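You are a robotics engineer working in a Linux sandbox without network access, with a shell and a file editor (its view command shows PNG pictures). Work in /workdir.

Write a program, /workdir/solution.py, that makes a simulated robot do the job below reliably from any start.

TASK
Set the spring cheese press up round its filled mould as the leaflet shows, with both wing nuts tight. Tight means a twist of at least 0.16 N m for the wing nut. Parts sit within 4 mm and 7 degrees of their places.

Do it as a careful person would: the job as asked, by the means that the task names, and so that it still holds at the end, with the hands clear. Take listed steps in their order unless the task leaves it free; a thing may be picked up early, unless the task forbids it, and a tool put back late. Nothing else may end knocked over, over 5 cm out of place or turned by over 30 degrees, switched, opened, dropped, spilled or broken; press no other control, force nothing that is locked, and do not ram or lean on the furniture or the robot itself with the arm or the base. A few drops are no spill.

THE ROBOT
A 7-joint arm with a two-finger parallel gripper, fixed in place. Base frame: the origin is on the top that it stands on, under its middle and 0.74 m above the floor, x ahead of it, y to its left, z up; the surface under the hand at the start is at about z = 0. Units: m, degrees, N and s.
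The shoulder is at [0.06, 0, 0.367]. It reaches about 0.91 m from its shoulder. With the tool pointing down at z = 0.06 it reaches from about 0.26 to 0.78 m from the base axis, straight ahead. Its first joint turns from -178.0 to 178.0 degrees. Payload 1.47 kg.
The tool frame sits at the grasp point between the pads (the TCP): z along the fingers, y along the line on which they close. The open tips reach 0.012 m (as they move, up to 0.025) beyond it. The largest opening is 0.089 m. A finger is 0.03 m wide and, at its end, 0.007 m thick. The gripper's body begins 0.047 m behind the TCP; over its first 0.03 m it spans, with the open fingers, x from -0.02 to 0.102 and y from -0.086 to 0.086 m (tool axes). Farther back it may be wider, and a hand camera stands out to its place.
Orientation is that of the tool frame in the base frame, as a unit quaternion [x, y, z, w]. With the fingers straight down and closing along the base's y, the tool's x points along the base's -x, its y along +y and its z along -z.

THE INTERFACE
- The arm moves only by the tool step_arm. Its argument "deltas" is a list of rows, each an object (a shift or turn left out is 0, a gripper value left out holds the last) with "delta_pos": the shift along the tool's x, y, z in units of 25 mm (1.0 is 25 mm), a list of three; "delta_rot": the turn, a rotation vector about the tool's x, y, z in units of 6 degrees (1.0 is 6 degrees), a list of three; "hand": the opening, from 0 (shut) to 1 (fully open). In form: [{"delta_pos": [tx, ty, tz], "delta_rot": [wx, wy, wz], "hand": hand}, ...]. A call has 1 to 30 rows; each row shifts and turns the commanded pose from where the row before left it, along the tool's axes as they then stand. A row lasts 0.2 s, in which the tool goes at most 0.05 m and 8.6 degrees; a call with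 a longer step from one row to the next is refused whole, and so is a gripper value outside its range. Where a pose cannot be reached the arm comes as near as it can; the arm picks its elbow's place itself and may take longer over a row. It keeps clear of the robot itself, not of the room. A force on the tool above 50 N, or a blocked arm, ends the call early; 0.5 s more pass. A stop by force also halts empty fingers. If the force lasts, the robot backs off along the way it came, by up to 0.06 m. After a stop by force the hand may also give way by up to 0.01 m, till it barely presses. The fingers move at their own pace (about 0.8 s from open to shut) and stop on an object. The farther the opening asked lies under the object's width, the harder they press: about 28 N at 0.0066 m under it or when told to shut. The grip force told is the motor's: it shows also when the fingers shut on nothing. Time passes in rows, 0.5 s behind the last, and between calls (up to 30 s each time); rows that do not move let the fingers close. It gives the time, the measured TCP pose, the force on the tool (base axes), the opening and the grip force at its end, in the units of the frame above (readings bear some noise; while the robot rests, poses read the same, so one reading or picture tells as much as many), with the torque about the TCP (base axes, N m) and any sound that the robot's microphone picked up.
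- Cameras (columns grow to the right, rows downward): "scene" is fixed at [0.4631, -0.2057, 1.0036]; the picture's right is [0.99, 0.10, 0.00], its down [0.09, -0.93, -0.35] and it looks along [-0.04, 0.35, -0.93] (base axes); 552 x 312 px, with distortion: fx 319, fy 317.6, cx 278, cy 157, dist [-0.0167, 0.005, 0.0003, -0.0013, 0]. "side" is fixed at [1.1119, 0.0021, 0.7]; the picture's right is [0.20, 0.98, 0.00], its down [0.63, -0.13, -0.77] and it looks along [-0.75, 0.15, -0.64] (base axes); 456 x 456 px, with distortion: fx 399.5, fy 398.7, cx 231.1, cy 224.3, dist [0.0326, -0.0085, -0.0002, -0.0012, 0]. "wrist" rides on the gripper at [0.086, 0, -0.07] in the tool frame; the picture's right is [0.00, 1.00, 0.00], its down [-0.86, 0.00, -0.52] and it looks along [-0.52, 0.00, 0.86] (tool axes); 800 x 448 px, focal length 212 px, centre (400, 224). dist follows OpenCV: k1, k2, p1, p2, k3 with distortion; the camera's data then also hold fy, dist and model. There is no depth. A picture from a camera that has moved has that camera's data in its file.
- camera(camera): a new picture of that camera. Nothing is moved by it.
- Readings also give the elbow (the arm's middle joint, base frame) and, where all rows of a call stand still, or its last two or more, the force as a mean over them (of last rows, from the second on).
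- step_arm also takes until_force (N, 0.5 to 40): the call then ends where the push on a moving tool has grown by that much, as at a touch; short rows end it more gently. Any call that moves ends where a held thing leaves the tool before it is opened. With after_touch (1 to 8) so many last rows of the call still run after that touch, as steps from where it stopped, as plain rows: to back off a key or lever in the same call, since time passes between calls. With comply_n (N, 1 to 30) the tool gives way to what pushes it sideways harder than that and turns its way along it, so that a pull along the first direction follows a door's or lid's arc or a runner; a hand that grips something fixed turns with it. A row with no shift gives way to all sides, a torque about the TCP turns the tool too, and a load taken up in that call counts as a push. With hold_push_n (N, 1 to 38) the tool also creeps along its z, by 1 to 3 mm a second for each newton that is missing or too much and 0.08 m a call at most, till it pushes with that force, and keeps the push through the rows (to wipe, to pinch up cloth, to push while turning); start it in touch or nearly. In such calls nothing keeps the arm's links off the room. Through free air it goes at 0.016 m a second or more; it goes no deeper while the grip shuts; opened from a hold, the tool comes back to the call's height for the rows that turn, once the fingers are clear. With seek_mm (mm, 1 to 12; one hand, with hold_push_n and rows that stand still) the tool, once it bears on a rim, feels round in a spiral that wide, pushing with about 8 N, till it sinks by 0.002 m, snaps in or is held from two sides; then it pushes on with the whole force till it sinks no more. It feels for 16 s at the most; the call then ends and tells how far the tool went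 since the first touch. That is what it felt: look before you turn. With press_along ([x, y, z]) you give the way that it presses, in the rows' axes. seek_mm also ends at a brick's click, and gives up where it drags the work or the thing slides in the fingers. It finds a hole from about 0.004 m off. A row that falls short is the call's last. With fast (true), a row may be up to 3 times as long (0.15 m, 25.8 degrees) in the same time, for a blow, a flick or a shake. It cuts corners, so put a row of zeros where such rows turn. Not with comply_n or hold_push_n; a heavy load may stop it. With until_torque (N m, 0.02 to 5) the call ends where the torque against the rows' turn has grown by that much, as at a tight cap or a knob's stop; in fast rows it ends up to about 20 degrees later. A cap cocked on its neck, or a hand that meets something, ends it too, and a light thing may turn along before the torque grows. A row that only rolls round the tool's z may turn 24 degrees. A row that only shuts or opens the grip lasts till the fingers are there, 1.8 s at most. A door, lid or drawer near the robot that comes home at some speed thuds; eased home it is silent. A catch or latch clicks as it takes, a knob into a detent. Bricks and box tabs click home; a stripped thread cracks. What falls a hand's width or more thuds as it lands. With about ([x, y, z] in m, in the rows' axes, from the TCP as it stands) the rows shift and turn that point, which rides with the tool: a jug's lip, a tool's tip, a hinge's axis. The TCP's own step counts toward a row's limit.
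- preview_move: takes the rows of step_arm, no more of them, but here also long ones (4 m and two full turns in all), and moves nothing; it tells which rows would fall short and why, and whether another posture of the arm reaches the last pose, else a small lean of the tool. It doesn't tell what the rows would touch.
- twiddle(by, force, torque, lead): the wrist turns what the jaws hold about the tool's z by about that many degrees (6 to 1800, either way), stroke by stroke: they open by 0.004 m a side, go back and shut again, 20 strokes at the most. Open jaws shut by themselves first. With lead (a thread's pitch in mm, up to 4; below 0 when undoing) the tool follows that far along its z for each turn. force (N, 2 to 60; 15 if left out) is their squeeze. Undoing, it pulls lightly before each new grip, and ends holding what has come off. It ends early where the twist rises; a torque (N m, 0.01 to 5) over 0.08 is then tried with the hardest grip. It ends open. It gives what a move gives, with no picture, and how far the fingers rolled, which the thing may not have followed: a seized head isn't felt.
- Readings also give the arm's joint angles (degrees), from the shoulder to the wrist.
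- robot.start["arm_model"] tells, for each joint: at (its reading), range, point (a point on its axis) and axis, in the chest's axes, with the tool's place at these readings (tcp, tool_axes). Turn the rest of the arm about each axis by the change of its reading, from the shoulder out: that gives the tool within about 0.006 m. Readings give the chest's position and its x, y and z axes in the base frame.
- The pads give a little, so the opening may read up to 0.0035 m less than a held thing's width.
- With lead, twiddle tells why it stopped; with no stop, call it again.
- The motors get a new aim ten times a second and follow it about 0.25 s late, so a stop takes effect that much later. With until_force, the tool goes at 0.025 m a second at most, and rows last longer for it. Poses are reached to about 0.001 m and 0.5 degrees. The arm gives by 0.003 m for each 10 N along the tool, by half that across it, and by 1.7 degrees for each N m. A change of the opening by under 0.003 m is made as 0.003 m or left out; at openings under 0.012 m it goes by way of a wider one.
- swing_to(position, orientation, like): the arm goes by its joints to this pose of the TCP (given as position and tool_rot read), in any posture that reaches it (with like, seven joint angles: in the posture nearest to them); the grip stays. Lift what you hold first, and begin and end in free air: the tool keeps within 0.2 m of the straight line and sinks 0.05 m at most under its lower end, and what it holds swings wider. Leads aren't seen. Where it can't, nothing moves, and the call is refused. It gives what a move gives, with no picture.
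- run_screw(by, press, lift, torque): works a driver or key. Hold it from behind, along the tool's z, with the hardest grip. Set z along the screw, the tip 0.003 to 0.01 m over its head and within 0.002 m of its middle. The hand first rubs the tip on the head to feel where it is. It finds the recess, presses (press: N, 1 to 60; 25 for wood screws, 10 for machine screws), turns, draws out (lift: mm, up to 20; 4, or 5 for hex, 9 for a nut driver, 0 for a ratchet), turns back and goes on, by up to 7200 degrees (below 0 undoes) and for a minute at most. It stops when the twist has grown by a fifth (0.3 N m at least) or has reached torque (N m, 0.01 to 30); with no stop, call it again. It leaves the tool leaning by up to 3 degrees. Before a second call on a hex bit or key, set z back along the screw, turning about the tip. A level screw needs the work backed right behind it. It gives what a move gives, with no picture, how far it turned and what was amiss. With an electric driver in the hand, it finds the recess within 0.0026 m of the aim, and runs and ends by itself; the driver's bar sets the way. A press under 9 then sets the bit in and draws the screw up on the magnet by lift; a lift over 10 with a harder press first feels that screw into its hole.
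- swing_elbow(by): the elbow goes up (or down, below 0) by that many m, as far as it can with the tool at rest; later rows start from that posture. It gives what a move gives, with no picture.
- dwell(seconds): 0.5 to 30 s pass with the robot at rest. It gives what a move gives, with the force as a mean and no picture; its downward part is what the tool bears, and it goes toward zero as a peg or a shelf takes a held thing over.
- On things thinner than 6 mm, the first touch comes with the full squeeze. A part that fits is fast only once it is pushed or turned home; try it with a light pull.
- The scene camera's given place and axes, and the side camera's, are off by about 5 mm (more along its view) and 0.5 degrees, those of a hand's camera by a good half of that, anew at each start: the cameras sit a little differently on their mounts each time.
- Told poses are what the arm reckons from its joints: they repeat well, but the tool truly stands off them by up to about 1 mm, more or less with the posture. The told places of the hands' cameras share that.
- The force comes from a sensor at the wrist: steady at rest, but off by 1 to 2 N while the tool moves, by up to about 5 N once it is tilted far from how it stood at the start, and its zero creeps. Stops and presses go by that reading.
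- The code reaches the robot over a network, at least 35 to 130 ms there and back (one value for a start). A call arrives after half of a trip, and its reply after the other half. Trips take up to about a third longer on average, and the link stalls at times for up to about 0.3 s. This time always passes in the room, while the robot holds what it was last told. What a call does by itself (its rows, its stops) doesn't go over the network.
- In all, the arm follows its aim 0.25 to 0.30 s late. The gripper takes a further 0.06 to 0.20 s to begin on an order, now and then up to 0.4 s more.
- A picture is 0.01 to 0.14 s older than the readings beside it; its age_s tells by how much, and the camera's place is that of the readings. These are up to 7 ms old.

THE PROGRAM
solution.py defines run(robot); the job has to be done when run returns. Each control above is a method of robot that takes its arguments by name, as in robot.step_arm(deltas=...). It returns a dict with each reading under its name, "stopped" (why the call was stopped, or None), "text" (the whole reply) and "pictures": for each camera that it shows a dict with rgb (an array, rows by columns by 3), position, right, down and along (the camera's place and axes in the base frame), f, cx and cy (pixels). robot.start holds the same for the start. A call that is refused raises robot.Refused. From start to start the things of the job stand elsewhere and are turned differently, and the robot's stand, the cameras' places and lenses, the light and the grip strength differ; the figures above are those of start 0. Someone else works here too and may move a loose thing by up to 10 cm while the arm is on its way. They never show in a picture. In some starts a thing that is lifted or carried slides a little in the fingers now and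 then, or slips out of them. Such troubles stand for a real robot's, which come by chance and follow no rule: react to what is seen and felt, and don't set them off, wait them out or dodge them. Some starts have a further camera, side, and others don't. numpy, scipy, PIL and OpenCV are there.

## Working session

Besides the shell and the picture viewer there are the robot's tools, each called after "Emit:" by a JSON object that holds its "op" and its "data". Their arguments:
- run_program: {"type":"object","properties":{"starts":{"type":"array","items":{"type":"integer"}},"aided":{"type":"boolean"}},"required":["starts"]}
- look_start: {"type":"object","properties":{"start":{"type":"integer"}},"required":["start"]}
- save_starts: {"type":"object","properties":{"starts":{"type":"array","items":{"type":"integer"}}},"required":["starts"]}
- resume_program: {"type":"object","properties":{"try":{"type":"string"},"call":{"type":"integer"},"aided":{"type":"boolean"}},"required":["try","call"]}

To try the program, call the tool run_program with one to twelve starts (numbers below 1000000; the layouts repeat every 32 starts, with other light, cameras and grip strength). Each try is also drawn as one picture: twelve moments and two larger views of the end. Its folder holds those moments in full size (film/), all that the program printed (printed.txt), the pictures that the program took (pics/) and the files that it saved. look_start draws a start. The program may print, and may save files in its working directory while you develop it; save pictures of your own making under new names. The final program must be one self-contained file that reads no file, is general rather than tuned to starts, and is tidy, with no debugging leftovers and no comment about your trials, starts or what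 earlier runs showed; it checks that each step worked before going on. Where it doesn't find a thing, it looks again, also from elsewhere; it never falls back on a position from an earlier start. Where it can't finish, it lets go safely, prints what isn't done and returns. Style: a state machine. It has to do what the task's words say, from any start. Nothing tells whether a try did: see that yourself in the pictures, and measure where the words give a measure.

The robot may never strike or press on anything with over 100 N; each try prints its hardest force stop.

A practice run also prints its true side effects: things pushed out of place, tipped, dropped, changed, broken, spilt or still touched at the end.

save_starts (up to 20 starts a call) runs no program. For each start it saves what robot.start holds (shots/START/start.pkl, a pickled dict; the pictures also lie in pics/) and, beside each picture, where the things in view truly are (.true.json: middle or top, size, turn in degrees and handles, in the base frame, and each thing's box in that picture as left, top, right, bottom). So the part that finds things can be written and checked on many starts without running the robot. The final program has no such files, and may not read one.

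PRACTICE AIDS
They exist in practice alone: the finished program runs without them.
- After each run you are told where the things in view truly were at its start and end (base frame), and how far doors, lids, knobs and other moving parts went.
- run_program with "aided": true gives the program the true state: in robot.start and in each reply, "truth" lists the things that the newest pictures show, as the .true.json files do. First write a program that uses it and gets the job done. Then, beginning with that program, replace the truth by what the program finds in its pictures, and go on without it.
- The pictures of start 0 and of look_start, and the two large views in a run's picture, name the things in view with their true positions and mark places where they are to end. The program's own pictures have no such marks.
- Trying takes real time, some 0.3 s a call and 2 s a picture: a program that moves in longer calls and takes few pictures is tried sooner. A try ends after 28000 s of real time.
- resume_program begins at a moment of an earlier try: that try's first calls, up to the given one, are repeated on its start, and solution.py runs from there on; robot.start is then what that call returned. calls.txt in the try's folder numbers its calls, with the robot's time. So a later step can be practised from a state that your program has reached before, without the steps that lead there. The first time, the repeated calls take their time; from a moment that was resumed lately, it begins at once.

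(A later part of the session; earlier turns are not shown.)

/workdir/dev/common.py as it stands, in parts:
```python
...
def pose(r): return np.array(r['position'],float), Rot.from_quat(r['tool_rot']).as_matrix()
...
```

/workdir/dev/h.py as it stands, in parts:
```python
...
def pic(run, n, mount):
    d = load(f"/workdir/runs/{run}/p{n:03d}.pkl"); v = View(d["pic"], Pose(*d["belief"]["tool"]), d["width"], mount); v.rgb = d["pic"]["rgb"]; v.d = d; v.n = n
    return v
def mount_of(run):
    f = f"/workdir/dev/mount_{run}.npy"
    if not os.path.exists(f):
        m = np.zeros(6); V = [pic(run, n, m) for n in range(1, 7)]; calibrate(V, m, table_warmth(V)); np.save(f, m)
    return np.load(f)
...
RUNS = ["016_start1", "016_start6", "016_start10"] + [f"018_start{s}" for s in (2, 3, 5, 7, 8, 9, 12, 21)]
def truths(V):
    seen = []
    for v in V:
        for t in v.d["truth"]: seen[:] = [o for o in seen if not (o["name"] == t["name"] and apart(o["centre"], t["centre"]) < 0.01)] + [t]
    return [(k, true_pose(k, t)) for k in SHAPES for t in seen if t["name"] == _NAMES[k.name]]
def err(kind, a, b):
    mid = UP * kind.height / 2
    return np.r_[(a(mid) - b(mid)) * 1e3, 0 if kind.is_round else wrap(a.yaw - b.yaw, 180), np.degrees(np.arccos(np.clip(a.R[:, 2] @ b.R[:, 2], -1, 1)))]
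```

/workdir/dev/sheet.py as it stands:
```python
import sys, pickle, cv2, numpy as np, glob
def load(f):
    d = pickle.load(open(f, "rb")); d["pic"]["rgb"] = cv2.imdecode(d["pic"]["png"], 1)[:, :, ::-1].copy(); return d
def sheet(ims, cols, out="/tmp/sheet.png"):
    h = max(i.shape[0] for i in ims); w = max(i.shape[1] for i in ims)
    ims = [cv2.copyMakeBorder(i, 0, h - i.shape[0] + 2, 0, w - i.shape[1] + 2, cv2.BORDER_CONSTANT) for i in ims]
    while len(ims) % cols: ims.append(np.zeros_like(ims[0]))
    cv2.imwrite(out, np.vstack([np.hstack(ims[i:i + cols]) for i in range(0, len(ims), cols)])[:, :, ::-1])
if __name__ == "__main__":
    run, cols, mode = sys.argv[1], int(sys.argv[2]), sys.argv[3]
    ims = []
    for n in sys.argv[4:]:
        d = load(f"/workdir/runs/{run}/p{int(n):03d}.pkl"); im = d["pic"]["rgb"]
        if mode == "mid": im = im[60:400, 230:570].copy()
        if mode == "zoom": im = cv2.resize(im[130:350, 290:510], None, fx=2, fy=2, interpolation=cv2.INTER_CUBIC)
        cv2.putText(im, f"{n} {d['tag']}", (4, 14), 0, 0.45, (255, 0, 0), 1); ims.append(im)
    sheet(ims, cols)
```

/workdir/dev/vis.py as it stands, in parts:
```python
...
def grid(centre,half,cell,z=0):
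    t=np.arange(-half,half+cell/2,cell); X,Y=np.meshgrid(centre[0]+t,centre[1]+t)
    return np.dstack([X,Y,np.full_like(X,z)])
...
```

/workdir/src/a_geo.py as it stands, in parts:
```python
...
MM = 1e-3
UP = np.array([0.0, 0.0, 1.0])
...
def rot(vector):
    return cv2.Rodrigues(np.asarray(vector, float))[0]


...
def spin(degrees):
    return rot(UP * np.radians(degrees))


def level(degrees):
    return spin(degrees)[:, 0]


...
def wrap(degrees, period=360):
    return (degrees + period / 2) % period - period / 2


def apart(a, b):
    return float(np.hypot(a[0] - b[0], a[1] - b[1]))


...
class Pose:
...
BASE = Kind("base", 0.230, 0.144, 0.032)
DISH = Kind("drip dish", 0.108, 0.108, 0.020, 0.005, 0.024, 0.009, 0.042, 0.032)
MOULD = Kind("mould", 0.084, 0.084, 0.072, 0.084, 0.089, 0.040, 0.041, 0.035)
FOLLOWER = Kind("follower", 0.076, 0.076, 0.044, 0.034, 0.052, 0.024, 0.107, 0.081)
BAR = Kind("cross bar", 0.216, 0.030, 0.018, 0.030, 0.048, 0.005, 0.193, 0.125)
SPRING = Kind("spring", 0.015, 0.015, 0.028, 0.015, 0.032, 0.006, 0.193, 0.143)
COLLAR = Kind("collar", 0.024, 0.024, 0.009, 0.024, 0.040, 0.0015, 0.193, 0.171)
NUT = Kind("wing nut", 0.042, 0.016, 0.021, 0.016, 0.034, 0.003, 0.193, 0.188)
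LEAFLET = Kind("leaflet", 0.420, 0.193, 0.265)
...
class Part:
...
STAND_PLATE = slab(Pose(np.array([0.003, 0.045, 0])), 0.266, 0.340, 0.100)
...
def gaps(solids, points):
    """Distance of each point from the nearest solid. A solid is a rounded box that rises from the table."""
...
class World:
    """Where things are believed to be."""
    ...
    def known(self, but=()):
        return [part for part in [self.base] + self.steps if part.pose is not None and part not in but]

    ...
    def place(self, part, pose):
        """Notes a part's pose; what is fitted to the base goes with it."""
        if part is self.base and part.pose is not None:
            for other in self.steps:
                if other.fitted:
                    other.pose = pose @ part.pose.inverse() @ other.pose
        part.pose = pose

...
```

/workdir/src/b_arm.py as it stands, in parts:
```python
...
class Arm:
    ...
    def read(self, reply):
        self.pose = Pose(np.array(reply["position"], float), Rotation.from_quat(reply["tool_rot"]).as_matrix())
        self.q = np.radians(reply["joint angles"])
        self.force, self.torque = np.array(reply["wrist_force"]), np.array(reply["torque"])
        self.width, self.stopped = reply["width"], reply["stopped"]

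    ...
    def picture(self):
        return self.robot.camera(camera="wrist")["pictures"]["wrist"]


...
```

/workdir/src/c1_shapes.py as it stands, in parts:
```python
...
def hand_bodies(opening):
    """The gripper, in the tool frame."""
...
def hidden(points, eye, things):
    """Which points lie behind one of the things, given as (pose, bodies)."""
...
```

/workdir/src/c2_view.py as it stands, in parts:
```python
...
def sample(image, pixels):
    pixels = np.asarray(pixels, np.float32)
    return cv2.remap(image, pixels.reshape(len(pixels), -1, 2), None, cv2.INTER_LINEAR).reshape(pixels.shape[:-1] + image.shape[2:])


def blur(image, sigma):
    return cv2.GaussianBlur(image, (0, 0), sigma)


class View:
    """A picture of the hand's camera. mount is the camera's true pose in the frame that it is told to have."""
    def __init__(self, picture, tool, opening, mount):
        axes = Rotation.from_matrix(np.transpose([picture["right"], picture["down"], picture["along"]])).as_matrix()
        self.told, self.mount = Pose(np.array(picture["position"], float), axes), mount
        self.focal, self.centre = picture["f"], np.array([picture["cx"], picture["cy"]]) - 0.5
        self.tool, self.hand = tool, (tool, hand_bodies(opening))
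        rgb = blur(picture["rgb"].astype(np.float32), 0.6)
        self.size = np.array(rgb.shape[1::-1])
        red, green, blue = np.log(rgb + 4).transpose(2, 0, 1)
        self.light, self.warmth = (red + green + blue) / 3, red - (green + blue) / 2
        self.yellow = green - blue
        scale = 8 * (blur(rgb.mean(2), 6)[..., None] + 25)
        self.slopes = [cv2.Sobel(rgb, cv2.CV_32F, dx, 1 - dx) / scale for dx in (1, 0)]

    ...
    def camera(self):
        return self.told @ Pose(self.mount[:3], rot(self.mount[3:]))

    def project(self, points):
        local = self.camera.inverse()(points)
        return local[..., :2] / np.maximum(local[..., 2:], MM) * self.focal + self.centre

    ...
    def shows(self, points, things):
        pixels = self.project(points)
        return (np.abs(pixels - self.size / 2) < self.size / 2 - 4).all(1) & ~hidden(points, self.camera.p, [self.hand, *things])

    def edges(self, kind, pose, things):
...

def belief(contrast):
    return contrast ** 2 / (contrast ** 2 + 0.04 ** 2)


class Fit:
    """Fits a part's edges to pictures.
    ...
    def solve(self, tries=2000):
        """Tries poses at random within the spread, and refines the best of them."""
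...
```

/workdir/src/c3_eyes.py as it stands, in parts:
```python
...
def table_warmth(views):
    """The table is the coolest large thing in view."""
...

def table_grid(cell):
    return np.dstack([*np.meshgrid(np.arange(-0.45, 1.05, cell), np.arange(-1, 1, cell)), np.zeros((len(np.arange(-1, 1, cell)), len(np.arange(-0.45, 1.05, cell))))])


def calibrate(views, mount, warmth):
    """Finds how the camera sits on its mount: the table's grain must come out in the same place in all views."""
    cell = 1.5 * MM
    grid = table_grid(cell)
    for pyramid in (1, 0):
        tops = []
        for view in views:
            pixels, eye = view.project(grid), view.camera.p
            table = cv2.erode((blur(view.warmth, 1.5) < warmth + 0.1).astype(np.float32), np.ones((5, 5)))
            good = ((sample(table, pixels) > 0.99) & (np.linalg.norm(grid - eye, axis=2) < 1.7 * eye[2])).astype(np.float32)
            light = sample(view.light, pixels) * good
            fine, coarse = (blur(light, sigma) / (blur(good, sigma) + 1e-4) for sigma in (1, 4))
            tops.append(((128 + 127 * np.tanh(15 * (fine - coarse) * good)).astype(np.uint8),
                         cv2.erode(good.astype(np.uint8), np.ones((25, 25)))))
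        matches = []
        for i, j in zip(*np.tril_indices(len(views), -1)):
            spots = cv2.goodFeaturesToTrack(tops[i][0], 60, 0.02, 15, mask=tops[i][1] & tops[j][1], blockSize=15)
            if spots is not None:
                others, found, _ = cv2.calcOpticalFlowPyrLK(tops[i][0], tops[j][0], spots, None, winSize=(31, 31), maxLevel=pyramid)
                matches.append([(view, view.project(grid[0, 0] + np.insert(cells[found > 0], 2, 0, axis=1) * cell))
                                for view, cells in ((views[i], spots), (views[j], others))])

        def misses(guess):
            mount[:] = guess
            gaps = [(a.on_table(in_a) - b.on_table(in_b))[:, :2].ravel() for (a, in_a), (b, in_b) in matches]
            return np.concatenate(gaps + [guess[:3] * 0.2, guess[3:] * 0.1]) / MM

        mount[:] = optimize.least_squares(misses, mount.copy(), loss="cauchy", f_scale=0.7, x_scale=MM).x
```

View /tmp/sheet.png

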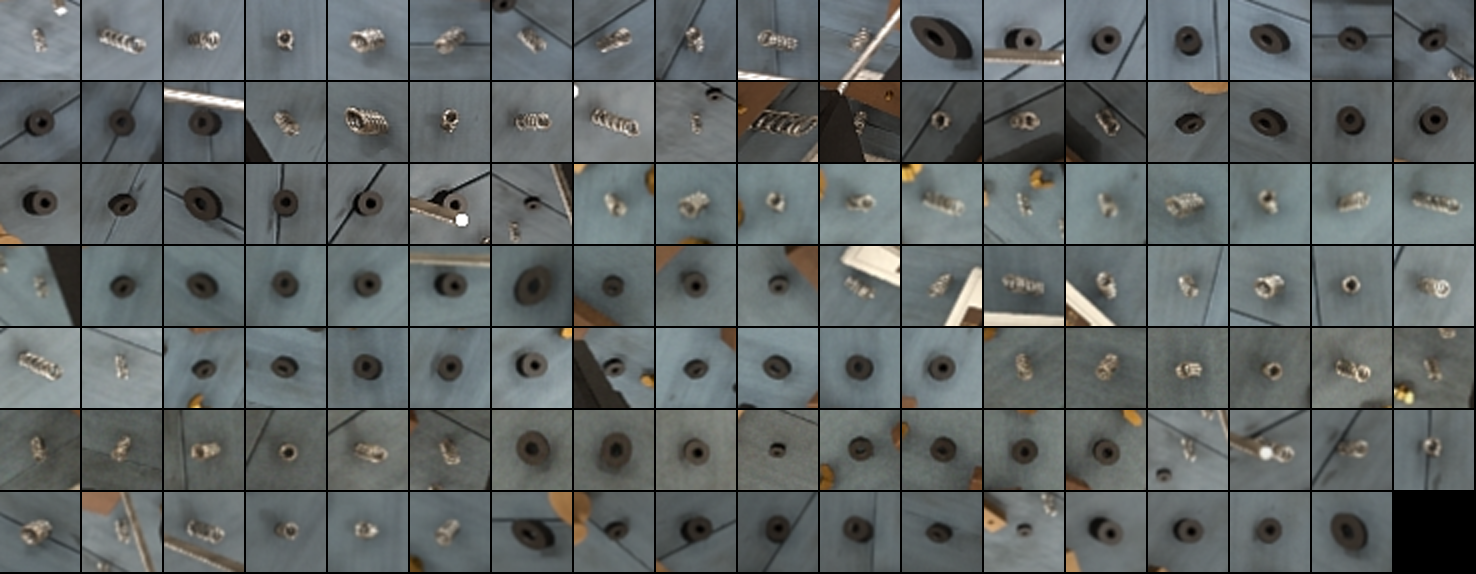

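```bash
cd /workdir; python3 - <<'EOF'
s = open("src/c2_view.py").read()
s = s.replace('''        self.tool, self.hand = tool, (tool, hand_bodies(opening))
''', '''        self.tool, self.in_the_way = tool, [(tool, hand_bodies(opening)), (Pose(np.zeros(3)), STAND_BODIES)]
''')
s = s.replace('''        self.yellow = green - blue
''', '')
s = s.replace('''[self.hand, *things])
''', '''self.in_the_way + things)

    def open_table(self, things):
        """An image that is 1 where nothing stands between the camera and the table."""
        pixels = np.dstack(np.meshgrid(*(np.arange(1.5, size, 4) for size in self.size)))
        covered = hidden(self.on_table(pixels.reshape(-1, 2)), self.camera.p, self.in_the_way + things)
        clear = cv2.erode(1 - covered.reshape(pixels.shape[:2]).astype(np.float32), np.ones((2, 2)))
        return cv2.resize(clear, self.light.shape[::-1])
''')
s = s.replace('''def belief(contrast):''', '''def ramp(values, zero, one):
    return np.clip((values - zero) / (one - zero), 0, 1).astype(np.float32)


def surroundings(image):
    """The image without its small things."""
    coarse = ndimage.median_filter(cv2.resize(image, None, fx=0.25, fy=0.25, interpolation=cv2.INTER_AREA), 11)
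    return cv2.resize(coarse, image.shape[::-1])


def belief(contrast):''')
open("src/c2_view.py", "w").write(s)
s = open("src/c3_eyes.py").read()
a, b = s.index("def table_grid"), s.index("def calibrate")
s = s[:a] + '''def table_grid(cell):
    x, y = np.meshgrid(np.arange(-0.45, 1.05, cell), np.arange(-1, 1, cell))
    return np.dstack([x, y, 0 * x])


''' + s[b:]
s += '''

class Chart:
    """The table from above, put together from several views."""
    CELL = 3 * MM

    def __init__(self, views, warmth):
        self.views, self.warmth, self.grid = views, warmth, table_grid(self.CELL)
        weights = self.weights(0, [])
        bare = self.layers(0, self.bareness) * (weights > 0)
        self.bare, self.seen = bare.max(0), weights.max(0) > 0

    def bareness(self, view):
        warmer = blur(view.warmth, 0.7) - self.warmth
        brighter = view.light - np.median(view.light[np.abs(warmer) < 0.06])
        return ramp(warmer, 0.20, 0.12) * ramp(brighter, 0.65, 0.45)

    def layers(self, height, image_of):
        return np.array([sample(image_of(view), view.project(self.grid + UP * height)) for view in self.views])

    def weights(self, height, things):
        """How well each view shows each cell."""
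        slants = np.array([np.linalg.norm(self.grid - view.camera.p, axis=2) / view.camera.p[2] for view in self.views])
        return (self.layers(height, lambda view: view.open_table(things)) > 0.9) * ramp(slants, 2.6, 1.3)

    def peaks(self, scores, count):
        rows, columns = np.nonzero((scores == ndimage.maximum_filter(scores, 9)) & (scores > 0))
        order = np.argsort(-scores[rows, columns])[:count]
        return list(zip(rows[order], columns[order]))

    def footprints(self, kind, solids):
        """Likely poses of a large part: the table is covered under it and bare round it."""
        size = np.arange(-90, 91) * self.CELL
        cells = np.dstack([*np.meshgrid(size, size), np.zeros((len(size), len(size)))])
        taken, bare = (self.seen * (1 - self.bare)).astype(np.float32), self.bare.astype(np.float32)
        yaws = [0] if kind.is_round else np.arange(0, 360 if kind is LEAFLET else 180, 4)
        scores = []
        for yaw in yaws:
            gap = gaps(Part(kind, Pose(np.zeros(3), spin(yaw))).solids()[:1], cells - UP)
            inside, band = (gap < -2 * MM) & (gap > -0.04), (gap > 4 * MM) & (gap < 0.016)
            zones = [(taken, inside), (bare, band)]
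            if kind is LEAFLET:
                front = cells @ level(yaw + 90) + kind.width / 2
                zones = [(taken, inside & (front < 0.05)), (bare, band & (front < 0)), (bare, band & (np.abs(front - 0.02) < 0.02))]
            scores.append(np.prod([cv2.filter2D(image, -1, zone / zone.sum()) for image, zone in zones], 0))
        best = np.max(scores, 0) * (gaps(solids, self.grid) > 0.01)
        self.last = best
        return [Pose(self.grid[cell], spin(yaws[np.argmax([score[cell] for score in scores])])) for cell in self.peaks(best, 3)]

    def cue(self, kind, view):
        """Where a view looks like a small part: brass for a nut, dark for a collar, bare steel for a spring."""
        brass = ramp(view.warmth - self.warmth, 0.3, 0.5)
        dark = ramp(surroundings(view.light) - view.light, 0.15, 0.5)
        grey = ramp(view.warmth - surroundings(view.warmth), 0.03, 0.14) * (1 - brass)
        return blur({NUT: brass, COLLAR: dark * (1 - brass), SPRING: grey * (1 - dark)}[kind], 1)

    def spots(self, kind, solids, things):
        """Likely places of a small part."""
        height = min(kind.height, kind.width) / 2
        weights = self.weights(height, things)
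        cue = ((self.layers(height, lambda view: self.cue(kind, view)) * weights).sum(0) / (weights.sum(0) + 0.5)).astype(np.float32)
        on_table = blur(self.bare.astype(np.float32), 10) > 0.55
        scores = (blur(cue, 1.5) - blur(cue, 6)) * on_table * (gaps(solids, self.grid) > 4 * MM)
        self.last = scores
        return [self.grid[cell] for cell in self.peaks(scores, 5)]
'''
open("src/c3_eyes.py", "w").write(s)
EOF
cat > dev/t5.py <<'EOF'
exec(open("/workdir/dev/h.py").read())
ims = []
for run in RUNS:
    m = mount_of(run); V = [pic(run, n, m) for n in range(1, 7)]; T = truths(V); w0 = table_warmth(V)
    t = time.time(); C = Chart(V, w0); out = [f"{run} {time.time() - t:.1f}s"]
    ims.append(cv2.resize(np.dstack([C.bare * 255, C.bare * 255, np.where(C.seen, C.bare * 255, 120)]).astype(np.uint8)[::-1], None, fx=0.75, fy=0.75, interpolation=cv2.INTER_AREA))
    solids = [STAND_PLATE]
    sc = lambda p: C.last[int(round((p[1] + 1) / C.CELL)), int(round((p[0] + 0.45) / C.CELL))]
    for k in (BASE, LEAFLET, BAR, DISH, MOULD, FOLLOWER):
        t = time.time(); P = C.footprints(k, solids); true = [p for kk, p in T if kk is k][0]
        out.append(f"{k.name[-6:]} " + " ".join(f"{sc(p.p):.2f}" + (f"*({apart(p.p, true.p) * 1e3:.0f},{0 if k.is_round else wrap(p.yaw - true.yaw, 180):.0f})" if apart(p.p, true.p) < 0.02 else "") for p in P))
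        solids += Part(k, true).solids()
    things = [(p, SHAPES[k]) for k, p in T if k not in (NUT, SPRING, COLLAR)]
    for k in (NUT, COLLAR, SPRING):
        t = time.time(); P = C.spots(k, solids, things); true = [p(UP * k.height / 2) for kk, p in T if kk is k]
        d = lambda p: min(apart(p, q) for q in true)
        out.append(f"{k.name[-6:]} " + " ".join(f"{sc(p):.2f}" + (f"*({d(p) * 1e3:.0f})" if d(p) < 0.02 else "") for p in P))
    print(" | ".join(out))
sheet(ims, 4)
EOF
time python3 dev/t5.py
```

```text
016_start1 1.1s | base 0.96*(4,1) 0.51 0.50 | eaflet 0.98*(4,0) 0.54 0.54 | ss bar 1.00*(2,0) 0.48 0.47 | p dish 0.78*(9,0) 0.70 0.58 | mould 0.97 0.80*(3,0) 0.66 | llower 0.95*(5,0) 0.65 0.40 | ng nut 0.56*(4) 0.54*(8) 0.20 0.19 0.18 | collar 0.61*(2) 0.58*(4) 0.49 0.48 0.46 | spring 0.52*(1) 0.42*(3) 0.24 0.18 0.18
016_start6 1.4s | base 0.93*(5,1) 0.56 0.52 | eaflet 0.81*(5,-2) 0.64 0.54 | ss bar 0.98*(1,2) 0.53 0.52 | p dish 0.78*(9,0) 0.61 0.61 | mould 0.98 0.85*(4,0) 0.50 | llower 0.93*(3,0) 0.50 0.50 | ng nut 0.52*(9) 0.52*(9) 0.50*(12) 0.18 0.17 | collar 0.62*(1) 0.62*(4) 0.49 0.49 0.44 | spring 0.53*(2) 0.45*(4) 0.35 0.27 0.24
016_start10 0.5s | base 0.94*(7,-2) 0.52 0.50 | eaflet 0.92*(6,-1) 0.56 0.52 | ss bar 0.98*(3,-1) 0.47 0.46 | p dish 0.92*(15,0) 0.64 0.52 | mould 0.93 0.88*(4,0) 0.74 | llower 0.99*(4,0) 0.70 0.43 | ng nut 0.57*(2) 0.54*(4) 0.14 0.11 0.09 | collar 0.60*(1) 0.54*(2) 0.50 0.47 0.46 | spring 0.42*(2) 0.42*(3) 0.33 0.21 0.20
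018_start2 0.5s | base 0.96*(4,0) 0.59 0.51 | eaflet 0.87*(5,0) 0.56 0.53 | ss bar 1.00*(0,0) 0.51 0.47 | p dish 0.81*(11,0) 0.69 0.57 | mould 0.98 0.92*(3,0) 0.55 | llower 0.98*(4,0) 0.56 0.52 | ng nut 0.58*(5) 0.58*(5) 0.07 0.07 0.06 | collar 0.57*(3) 0.55*(2) 0.52 0.51 0.45 | spring 0.50*(1) 0.50*(2) 0.30 0.20 0.19
018_start3 0.5s | base 0.98*(4,-1) 0.50 0.50 | eaflet 0.91*(8,0) 0.55 0.54 | ss bar 0.99*(2,1) 0.52 0.51 | p dish 0.94*(12,0) 0.58 0.58 | mould 0.97 0.81*(6,0) 0.48 | llower 0.96*(6,0) 0.51 0.46 | ng nut 0.59*(2) 0.57*(4) 0.08 0.08 0.07 | collar 0.63*(1) 0.62*(2) 0.46 0.45 0.37 | spring 0.47*(4) 0.46*(4) 0.30 0.26 0.21
018_start5 0.4s | base 0.94*(5,0) 0.53 0.53 | eaflet 0.94*(6,-0) 0.64 0.55 | ss bar 0.97*(4,-1) 0.53 0.51 | p dish 0.72*(5,0) 0.68 0.55 | mould 0.96 0.67 0.64*(6,0) | llower 0.99*(3,0) 0.63 0.48 | ng nut 0.56*(5) 0.53*(6) 0.20 0.16 0.16 | collar 0.60*(4) 0.56*(3) 0.50 0.43 0.41 | spring 0.43*(4) 0.40 0.38*(4) 0.22 0.17
018_start7 0.4s | base 0.95*(5,0) 0.54 0.52 | eaflet 0.92*(4,0) 0.54 0.53 | ss bar 1.00*(1,0) 0.45 0.45 | p dish 0.75 0.70*(12,0) 0.53 | mould 0.95 0.84*(7,0) 0.55 | llower 1.00*(3,0) 0.55 0.52 | ng nut 0.57*(3) 0.54*(6) 0.21 0.09 0.08 | collar 0.62*(1) 0.61*(2) 0.51 0.51 0.46 | spring 0.50*(3) 0.46*(0) 0.31 0.29 0.26
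018_start8 0.5s | base 0.94*(2,0) 0.53 0.52 | eaflet 0.93*(4,1) 0.48 0.47 | ss bar 1.00*(4,0) 0.47 0.46 | p dish 0.80*(17,0) 0.65 0.57 | mould 0.98 0.78*(4,0) 0.75 | llower 0.98*(2,0) 0.71 0.42 | ng nut 0.57*(5) 0.55*(4) 0.07 0.06 0.05 | collar 0.61*(4) 0.55*(3) 0.45 0.45 0.45 | spring 0.44*(1) 0.42*(3) 0.36 0.22 0.20
018_start9 0.4s | base 0.94*(4,-1) 0.55 0.49 | eaflet 0.78*(5,1) 0.66 0.56 | ss bar 0.96*(5,-2) 0.50 0.50 | p dish 0.98*(14,0) 0.66 0.55 | mould 0.96 0.87*(4,0) 0.75 | llower 0.99*(2,0) 0.69 0.53 | ng nut 0.55*(5) 0.54*(5) 0.22 0.22 0.19 | collar 0.63*(2) 0.61*(3) 0.46 0.43 0.42 | spring 0.50*(4) 0.47*(1) 0.34 0.23 0.22
018_start12 0.4s | base 0.94*(8,0) 0.58 0.56 | eaflet 0.71*(6,2) 0.68 0.66 | ss bar 0.96*(6,0) 0.57 0.51 | p dish 0.86*(15,0) 0.65 0.58 | mould 0.95 0.68*(10,0) 0.66 | llower 1.00*(0,0) 0.64 0.50 | ng nut 0.52*(10) 0.49*(6) 0.32 0.22 0.18 | collar 0.63*(0) 0.59*(4) 0.47 0.41 0.41 | spring 0.37*(3) 0.34*(2) 0.31 0.30 0.25
018_start21 0.5s | base 0.97*(4,1) 0.54 0.52 | eaflet 0.92*(8,0) 0.48 0.48 | ss bar 0.94*(4,-1) 0.51 0.51 | p dish 0.80*(13,0) 0.67 0.62 | mould 0.98 0.75*(11,0) 0.75 | llower 0.99*(5,0) 0.71 0.55 | ng nut 0.59*(2) 0.56*(1) 0.35 0.32 0.31 | collar 0.59*(4) 0.58*(4) 0.51 0.43 0.43 | spring 0.47*(4) 0.44*(3) 0.36 0.20 0.19
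real	1m54.775s
user	2m7.442s
sys	0m8.004s
```

View /tmp/sheet.png

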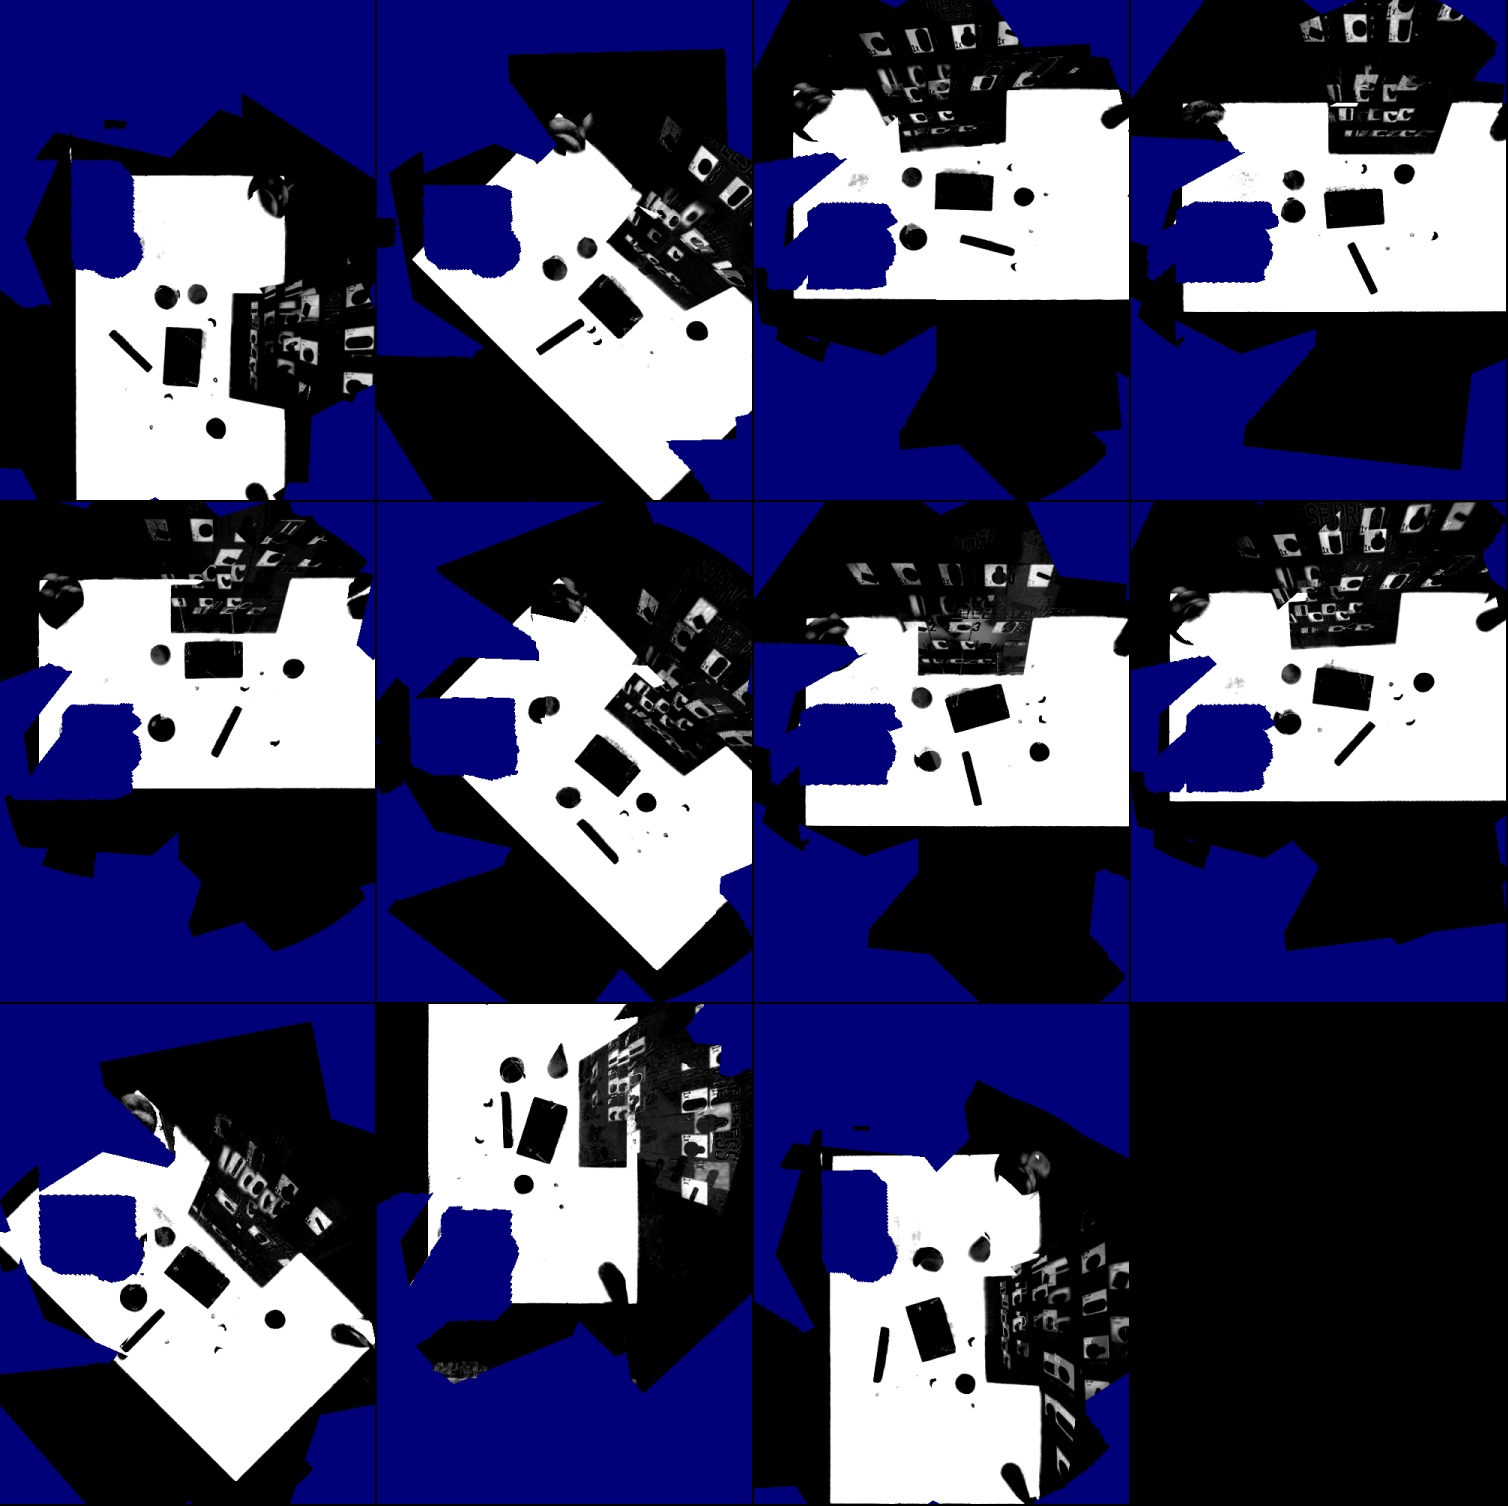

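```bash
cd /workdir; cat > dev/t6.py <<'EOF'
exec(open("/workdir/dev/h.py").read())
import collections
for run in RUNS[:4]:
    d = pickle.load(open(f"runs/{run}/p003.pkl", "rb"))
    print([t for t in d["truth"] if t["name"] == "wing nut"][:1])
d = pickle.load(open(f"runs/018_start5/p003.pkl", "rb")); print(set(t["name"] for t in d["truth"]))
print([pickle.load(open(f, "rb"))["tag"] for f in sorted(glob.glob("runs/018_start3/p*.pkl"))])
EOF
python3 dev/t6.py
```

```text
[{'name': 'wing nut', 'centre': [0.398, -0.288, 0.008], 'size': [0.042, 0.016, 0.021], 'yaw': -47.0, 'tilt': 90, 'foot_top_z': [0.0, 0.016]}]
[{'name': 'wing nut', 'centre': [0.431, -0.369, 0.008], 'size': [0.042, 0.016, 0.021], 'yaw': -153.0, 'tilt': 90, 'foot_top_z': [0.0, 0.016]}]
[{'name': 'wing nut', 'centre': [0.569, 0.322, 0.008], 'size': [0.042, 0.016, 0.021], 'yaw': 96.0, 'tilt': 90, 'foot_top_z': [0.0, 0.016]}]
[{'name': 'wing nut', 'centre': [0.757, 0.053, 0.008], 'size': [0.042, 0.016, 0.021], 'yaw': -107.0, 'tilt': 90, 'foot_top_z': [0.0, 0.016]}]
{'thrust collar', 'filled cheese mould', 'cross bar', 'press spring', 'cheese follower', 'drip dish', 'cheese press leaflet', 'wing nut', 'press base'}
['survey None', 'survey None', 'survey None', 'survey None', 'survey None', 'survey None', 'pick drip dish', 'pick drip dish', 'align drip dish', 'align drip dish', 'check_fit drip dish', 'pick mould', 'pick mould', 'align mould', 'align mould', 'check_fit mould', 'pick follower', 'pick follower', 'align follower', 'align follower', 'check_fit follower', 'pick cross bar', 'pick cross bar', 'align cross bar', 'align cross bar', 'check_fit cross bar', 'pick spring', 'pick spring', 'align spring', 'align spring', 'check_fit spring', 'pick spring', 'pick spring', 'align spring', 'align spring', 'check_fit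 spring', 'pick collar', 'pick collar', 'align collar', 'align collar', 'check_fit collar', 'pick collar', 'pick collar', 'align collar', 'align collar', 'check_fit collar', 'pick wing nut', 'pick wing nut', 'relocate wing nut', 'pick wing nut', 'pick wing nut', 'stand_up wing nut', 'pick wing nut', 'pick wing nut', 'align wing nut', 'align wing nut', 'check_fit wing nut', 'pick wing nut', 'pick wing nut', 'stand_up wing nut', 'pick wing nut', 'pick wing nut', 'align wing nut', 'align wing nut', 'check_fit wing nut', 'run_down wing nut', 'run_down wing nut', 'run_down wing nut', 'run_down wing nut', 'run_down wing nut', 'run_down wing nut']
```

```bash
cd /workdir; python3 - <<'EOF'
s = open("src/c3_eyes.py").read()
s = s.replace("        self.last = best\n", "").replace("        self.last = scores\n", "")
s = s.replace("self.peaks(best, 3)", "self.peaks(best, 5)").replace("self.peaks(scores, 5)", "self.peaks(scores, 7)")
s += '''

LYING = rot([np.pi / 2, 0, 0])
# How much warmer in colour than the table each part is.
WARMTHS = {BASE: (0.3, 2), LEAFLET: (0.05, 0.4), DISH: (-0.05, 0.42), MOULD: (0.1, 0.46), FOLLOWER: (0.35, 2), BAR: (0.3, 2),
           SPRING: (0.07, 0.35), COLLAR: (0.05, 0.35), NUT: (0.3, 2)}


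class Eyes:
    """Finds the parts in pictures and notes their poses in the world."""
    LEAST_QUALITY = 0.3

    def __init__(self, arm, world):
        self.arm, self.world = arm, world
        self.mount, self.warmth = np.zeros(6), None

    def look(self):
        return View(self.arm.picture(), self.arm.pose, self.arm.width, self.mount)

    def things(self, but=()):
        parts = self.world.known(but) + [self.world.leaflet] * (self.world.leaflet.pose is not None and self.world.leaflet not in but)
        return [(part.pose, SHAPES[part.kind]) for part in parts]

    def fit(self, part, prior, views, shift, turn, lift=0.3 * MM, tries=600):
        """Fits a resting part that may be off its prior pose by a shift, a turn round the upright, and a lift."""
        turn = 0 if part.kind.is_round and prior.lean < 20 else turn
        lean = np.degrees(lift / part.kind.length)
        return Fit(part.kind, prior, np.eye(3), (shift, shift, lift, lean, lean, turn), views, self.things([part])).solve(tries)

    def coloured_right(self, fit):
        points = fit.pose(np.vstack([body.core for body in SHAPES[fit.kind][:1 if fit.kind is BASE else None]]))
        warmths = np.concatenate([sample(view.warmth, view.project(points))[view.shows(points, fit.things)] for view in fit.views])
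        fit.w = np.median(warmths) - self.warmth if len(warmths) else np.nan
        low, high = WARMTHS[fit.kind]
        return len(warmths) > 0 and low < np.median(warmths) - self.warmth < high

    def guesses(self, part, chart):
        """Poses that a part may have on the table, in groups that share a place."""
        kind = part.kind
        solids = [STAND_PLATE] + [solid for other in self.world.known() + [self.world.leaflet] if other.pose is not None
                                  for solid in other.solids()]
        if kind.width > 0.025:
            return [[pose] for pose in chart.footprints(kind, solids)]
        attitudes = [spin(yaw) for yaw in ((0,) if kind.is_round else range(0, 180, 45))]
        attitudes += [spin(yaw) @ LYING for yaw in range(0, {NUT: 360, SPRING: 180, COLLAR: 0}[kind], 45)]
        return [[Pose(spot + UP * (kind.height if R[2, 2] > 0.5 else kind.width) / 2 - R[:, 2] * kind.height / 2, R) for R in attitudes]
                for spot in chart.spots(kind, solids, self.things())]
'''
open("src/c3_eyes.py", "w").write(s)
s = open("src/c2_view.py").read()
s = s.replace("(0.004 * result", "(0.004 * result")
open("src/c2_view.py", "w").write(s)
EOF
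cat > dev/t7.py <<'EOF'
exec(open("/workdir/dev/h.py").read())
for run in RUNS[int(sys.argv[1])::2]:
    m = mount_of(run); V = [pic(run, n, m) for n in range(1, 7)]; T = truths(V); w = World(); E = Eyes(None, w); E.warmth = table_warmth(V)
    C = Chart(V, E.warmth); print(run)
    for k in (BASE, LEAFLET, BAR, FOLLOWER, DISH, MOULD, NUT, COLLAR, SPRING):
        parts = [p for p in [w.base, w.leaflet] + w.steps if p.kind is k]; true = [p for kk, p in T if kk is k]; t = time.time(); out = []
        for group in E.guesses(parts[0], C):
            F = sorted([E.fit(parts[0], g, V, 0.008 if k.width > 0.025 else 0.004, 3 if k.width > 0.025 else 15) for g in group], key=lambda f: -f.quality); f = F[0]
            ok = E.coloured_right(f); e = min((err(k, f.pose, p) for p in true), key=lambda e: np.hypot(e[0], e[1]))
            other = [g.quality for g in F if (g.pose.lean < 20) != (f.pose.lean < 20)]
            out.append(f"{f.quality:.2f}{'' if ok else 'x'}" + (f"*({np.hypot(e[0], e[1]):.1f},{e[3]:.0f},{e[4]:.0f},w{f.w:.2f}{',alt%.2f' % other[0] if other else ''})" if np.hypot(e[0], e[1]) < 20 else ""))
        print(f"   {k.name[-6:]} {time.time() - t:.1f}s", *out)
        for p, tp in zip(parts, true): p.pose = tp
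EOF
export OMP_NUM_THREADS=1 OPENBLAS_NUM_THREADS=1; (python3 dev/t7.py 0 > /tmp/o0 2>&1 &  python3 dev/t7.py 1 > /tmp/o1 2>&1; wait); cat /tmp/o0 /tmp/o1
```

```text
016_start1
   base 2.0s 0.49*(0.4,-1,0,w0.64) 0.23x 0.22x 0.22 0.17x
   eaflet 3.4s 0.45*(3.1,-0,0,w0.22) 0.15x 0.12 0.09 0.13
   ss bar 1.5s 0.74*(0.8,-0,0,w0.54) 0.00x 0.19x 0.31 0.30
   llower 0.7s 0.68*(1.3,0,0,w0.60) 0.24x 0.15x 0.20x 0.19x
   p dish 0.6s 0.65*(0.2,0,0,w0.27) 0.17 0.23 0.14 0.13
   mould 0.6s 0.78*(0.6,0,0,w0.31) 0.16 0.11 0.12 0.07
   ng nut 5.7s 0.60*(1.0,1,1,w0.75,alt0.35) 0.58*(1.8,-1,1,w0.68,alt0.29) 0.14 0.25 0.35 0.15 0.33
   collar 2.2s 0.74*(1.2,0,0,w0.22) 0.77*(0.9,0,0,w0.20) 0.15 0.26 0.17 0.13 0.16
   spring 3.6s 0.45*(1.9,0,0,w0.19,alt0.36) 0.52*(0.6,0,0,w0.18,alt0.39) 0.21 0.26x 0.22 0.15 0.32x
016_start10
   base 1.8s 0.56*(1.0,-1,0,w0.62) 0.17x 0.23 0.24 0.19x
   eaflet 3.4s 0.44*(2.9,-0,0,w0.21) 0.20 0.23 0.16 0.18
   ss bar 1.4s 0.83*(1.3,0,0,w0.56) 0.13x 0.14x 0.33 0.23
   llower 0.7s 0.67*(1.2,0,0,w0.60) 0.25x 0.17x 0.25x 0.18x
   p dish 0.6s 0.61*(1.1,0,0,w0.26) 0.19 0.26 0.26 0.07
   mould 0.5s 0.80*(1.9,0,0,w0.32) 0.15 0.07 0.21 0.23x
   ng nut 6.4s 0.59*(1.6,-0,0,w0.76,alt0.36) 0.61*(1.1,1,1,w0.71,alt0.34) 0.29 0.32 0.35 0.33 0.28x
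   collar 1.7s 0.79*(1.4,0,0,w0.22) 0.76*(0.4,0,0,w0.21) 0.21 0.19 0.24 0.17 0.22
   spring 3.3s 0.56*(1.4,0,0,w0.24,alt0.40) 0.50*(0.3,0,0,w0.18,alt0.32) 0.22 0.30 0.18 0.29x 0.42x
018_start3
   base 1.6s 0.53*(1.5,-0,0,w0.65) 0.11 0.19x 0.18x 0.16
   eaflet 3.0s 0.43*(4.3,-1,0,w0.22) 0.18 0.11 0.12 0.18
   ss bar 1.2s 0.74*(1.3,0,0,w0.54) 0.18x 0.46x 0.30 0.34
   llower 0.4s 0.63*(1.2,0,0,w0.60) 0.21x 0.26x 0.17x 0.16x
   p dish 0.5s 0.52*(1.5,0,0,w0.25) 0.22 0.11 0.15 0.18
   mould 0.5s 0.65*(1.6,0,0,w0.31) 0.17 0.10 0.12 0.05
   ng nut 5.3s 0.55*(1.3,0,0,w0.69,alt0.31) 0.55*(1.2,-0,0,w0.60,alt0.31) 0.36x 0.20 0.25 0.14 0.32x
   collar 2.0s 0.69*(1.4,0,0,w0.21) 0.65*(0.9,0,0,w0.20) 0.18 0.14x 0.24 0.25 0.26
   spring 2.9s 0.46*(2.1,0,0,w0.16,alt0.30) 0.46*(1.2,0,0,w0.17,alt0.28) 0.18 0.28 0.25 0.25 0.28x
018_start7
   base 1.5s 0.51*(0.8,-0,0,w0.63) 0.23x 0.17x 0.23x 0.18x
   eaflet 3.0s 0.39*(0.8,-0,0,w0.21) 0.24 0.19 0.13 0.22
   ss bar 1.4s 0.70*(0.9,-0,0,w0.54) 0.11x 0.25 0.25 0.25
   llower 0.6s 0.58*(0.0,0,0,w0.57) 0.23x 0.21x 0.15x 0.19x
   p dish 0.6s 0.20 0.62*(1.3,0,0,w0.25) 0.26 0.17 0.10
   mould 0.5s 0.70*(2.0,0,0,w0.31) 0.16 0.14 0.56x 0.14
   ng nut 6.2s 0.49*(1.2,-2,2,w0.70,alt0.32) 0.52*(1.7,3,3,w0.66,alt0.32) 0.11 0.22 0.23 0.32x 0.29x
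   collar 2.2s 0.63*(0.7,0,0,w0.20) 0.65*(1.0,0,0,w0.20) 0.25 0.21 0.31 0.21 0.25x
   spring 3.6s 0.42*(7.4,0,90,w0.15,alt0.37) 0.46*(1.0,0,0,w0.17,alt0.36) 0.54 0.18 0.69 0.33 0.26
018_start9
   base 1.9s 0.47*(1.4,-0,0,w0.63) 0.19x 0.24 0.20 0.12x
   eaflet 3.3s 0.38*(3.3,-0,0,w0.21) 0.14 0.36 0.13 0.53
   ss bar 1.7s 0.73*(1.6,-0,0,w0.53) 0.52x 0.16x 0.19x 0.15x
   llower 0.7s 0.63*(2.5,0,0,w0.61) 0.26x 0.16x 0.11x 0.24x
   p dish 0.6s 0.60*(1.4,0,0,w0.26) 0.19 0.24 0.10 0.16x
   mould 0.5s 0.70*(0.4,0,0,w0.25) 0.18 0.12 0.17x 0.09
   ng nut 5.5s 0.59*(1.1,1,1,w0.67,alt0.32) 0.58*(2.7,-2,2,w0.66,alt0.34) 0.18 0.21 0.21x 0.20 0.26
   collar 1.6s 0.71*(1.6,0,0,w0.19) 0.71*(1.5,0,0,w0.20) 0.29 0.22 0.17 0.29 0.17x
   spring 3.5s 0.44*(1.9,0,0,w0.17,alt0.31) 0.48*(2.1,0,0,w0.17,alt0.32) 0.23 0.39x 0.31 0.21 0.34
018_start21
   base 1.5s 0.51*(0.7,-0,0,w0.60) 0.19x 0.20 0.21x 0.18x
   eaflet 2.8s 0.41*(5.0,-0,0,w0.22) 0.18x 0.17x 0.12x 0.19x
   ss bar 1.4s 0.65*(1.9,0,0,w0.55) 0.09x 0.13x 0.11x 0.08x
   llower 0.5s 0.60*(2.4,0,0,w0.61) 0.13x 0.19x 0.12x 0.10x
   p dish 0.5s 0.45*(2.7,0,0,w0.22) 0.16 0.23 0.12 0.08
   mould 0.5s 0.60*(1.5,0,0,w0.32) 0.13 0.08 0.05 0.14
   ng nut 4.7s 0.56*(1.4,-2,2,w0.78,alt0.27) 0.56*(2.0,-2,2,w0.73,alt0.30) 0.42 0.23 0.30 0.26 0.14
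   collar 1.8s 0.64*(2.4,0,0,w0.22) 0.67*(1.2,0,0,w0.18) 0.22 0.27x 0.17 0.18 0.21x
   spring 3.2s 0.45*(2.9,0,0,w0.18,alt0.35) 0.45*(2.4,0,0,w0.17,alt0.30) 0.20 0.22 0.19 0.50x 0.58
016_start6
   base 2.0s 0.49*(1.8,-0,0,w0.62) 0.18x 0.16 0.21x 0.22
   eaflet 3.5s 0.36*(1.4,0,0,w0.20) 0.45x 0.09 0.13 0.16
   ss bar 1.4s 0.73*(1.0,0,0,w0.54) 0.24 0.45x 0.22 0.20x
   llower 0.6s 0.59*(2.4,0,0,w0.60) 0.21x 0.16x 0.01x 0.18
   p dish 0.6s 0.46*(0.4,0,0,w0.26) 0.22 0.10 0.20x 0.13x
   mould 0.5s 0.59*(0.7,0,0,w0.32) 0.24x 0.18x 0.16 0.11
   ng nut 6.8s 0.48*(1.1,-2,2,w0.59,alt0.29) 0.53*(0.4,1,1,w0.60,alt0.28) 0.54*(0.1,0,0,w0.59,alt0.26) 0.18 0.16 0.26 0.16
   collar 2.2s 0.58*(1.9,0,0,w0.18) 0.57*(1.8,0,0,w0.19) 0.18 0.18 0.22 0.15 0.13
   spring 3.8s 0.39*(3.0,0,0,w0.18,alt0.34) 0.41*(2.1,0,0,w0.17,alt0.27) 0.24 0.17 0.20x 0.32 0.23
018_start2
   base 1.9s 0.55*(0.4,0,0,w0.61) 0.19x 0.24x 0.22x 0.20x
   eaflet 3.5s 0.46*(5.1,-0,0,w0.22) 0.14 0.32 0.15 0.14
   ss bar 1.5s 0.74*(0.1,-0,0,w0.52) 0.35x 0.22x 0.27 0.30
   llower 0.7s 0.66*(0.6,0,0,w0.61) 0.27x 0.27x 0.22x 0.18x
   p dish 0.7s 0.63*(0.6,0,0,w0.24) 0.18 0.28 0.15 0.32
   mould 0.7s 0.78*(0.8,0,0,w0.32) 0.17 0.10 0.00x 0.23
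   ng nut 5.1s 0.62*(0.5,-0,0,w0.73,alt0.38) 0.58*(0.4,2,2,w0.78,alt0.34) 0.22 0.36 0.30x 0.22 0.19
   collar 1.6s 0.80*(0.2,0,0,w0.19) 0.79*(0.6,0,0,w0.19) 0.23 0.22 0.19 0.35 0.29
   spring 3.2s 0.54*(0.7,0,0,w0.18,alt0.38) 0.50*(0.2,0,0,w0.22,alt0.34) 0.27 0.33x 0.28x 0.65x 0.41x
018_start5
   base 1.6s 0.55*(0.7,0,0,w0.62) 0.22x 0.22x 0.16x 0.24x
   eaflet 3.0s 0.48*(6.8,-0,0,w0.21) 0.17x 0.14 0.26x 0.16
   ss bar 1.3s 0.75*(0.6,-0,0,w0.53) 0.18x 0.31 0.43x 0.23x
   llower 0.5s 0.67*(1.0,0,0,w0.58) 0.21x 0.23 0.30x 0.12x
   p dish 0.5s 0.71*(0.5,0,0,w0.23) 0.28 0.10 0.18 0.14
   mould 0.5s 0.21x 0.72*(0.5,0,0,w0.32) 0.05 0.17 0.26
   ng nut 5.1s 0.57*(1.6,-1,1,w0.74,alt0.34) 0.61*(0.6,-1,1,w0.68,alt0.37) 0.27 0.24 0.29 0.27 0.21
   collar 2.1s 0.81*(0.9,0,0,w0.21) 0.73*(1.3,0,0,w0.19) 0.23 0.25 0.20 0.30 0.29
   spring 2.9s 0.54*(0.7,0,0,w0.18,alt0.37) 0.25 0.53*(1.0,0,0,w0.20,alt0.39) 0.33 0.28x 0.38x 0.28
018_start8
   base 1.6s 0.54*(2.0,-0,0,w0.62) 0.20x 0.18x 0.19x 0.24x
   eaflet 3.0s 0.40*(0.6,0,0,w0.21) 0.15 0.12 0.18 0.17x
   ss bar 1.4s 0.81*(1.4,-0,0,w0.54) 0.19x 0.13x 0.23x 0.35
   llower 0.7s 0.67*(2.5,0,0,w0.60) 0.28x 0.18x 0.27x 0.11x
   p dish 0.6s 0.63*(1.4,0,0,w0.23) 0.20 0.27 0.12 0.15
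   mould 0.6s 0.79*(2.0,0,0,w0.31) 0.23 0.09 0.06 0.07
   ng nut 6.0s 0.62*(2.1,0,0,w0.72,alt0.33) 0.61*(1.8,3,3,w0.65,alt0.34) 0.15 0.17 0.17 0.20 0.26
   collar 2.1s 0.80*(1.8,0,0,w0.21) 0.76*(1.1,0,0,w0.19) 0.21 0.14 0.17 0.16 0.18
   spring 3.7s 0.57*(2.0,0,0,w0.21,alt0.39) 0.56*(1.7,0,0,w0.18,alt0.32) 0.26 0.28 0.27 0.26 0.16x
018_start12
   base 1.9s 0.56*(0.8,0,0,w0.61) 0.27 0.19x 0.23x 0.19x
   eaflet 3.2s 0.46*(5.9,-0,0,w0.19) 0.33 0.24x 0.15 0.25x
   ss bar 1.5s 0.78*(1.2,0,0,w0.54) 0.32 0.49x 0.27x 0.65x
   llower 0.7s 0.71*(1.0,0,0,w0.57) 0.17x 0.23x 0.23x 0.18x
   p dish 0.5s 0.66*(1.4,0,0,w0.25) 0.21 0.27 0.17 0.00x
   mould 0.5s 0.77*(1.5,0,0,w0.23) 0.18 0.24 0.09 0.15
   ng nut 4.4s 0.67*(0.9,-1,1,w0.64,alt0.42) 0.61*(0.5,0,0,w0.59,alt0.33) 0.27 0.27 0.29x 0.22 0.26
   collar 1.8s 0.79*(0.6,0,0,w0.20) 0.80*(1.3,0,0,w0.23) 0.24 0.19 0.23 0.26 0.22
   spring 2.6s 0.58*(1.2,0,1,w0.18,alt0.39) 0.53*(2.2,0,1,w0.17,alt0.39) 0.33 0.32 0.70x 0.43x 0.33x
```

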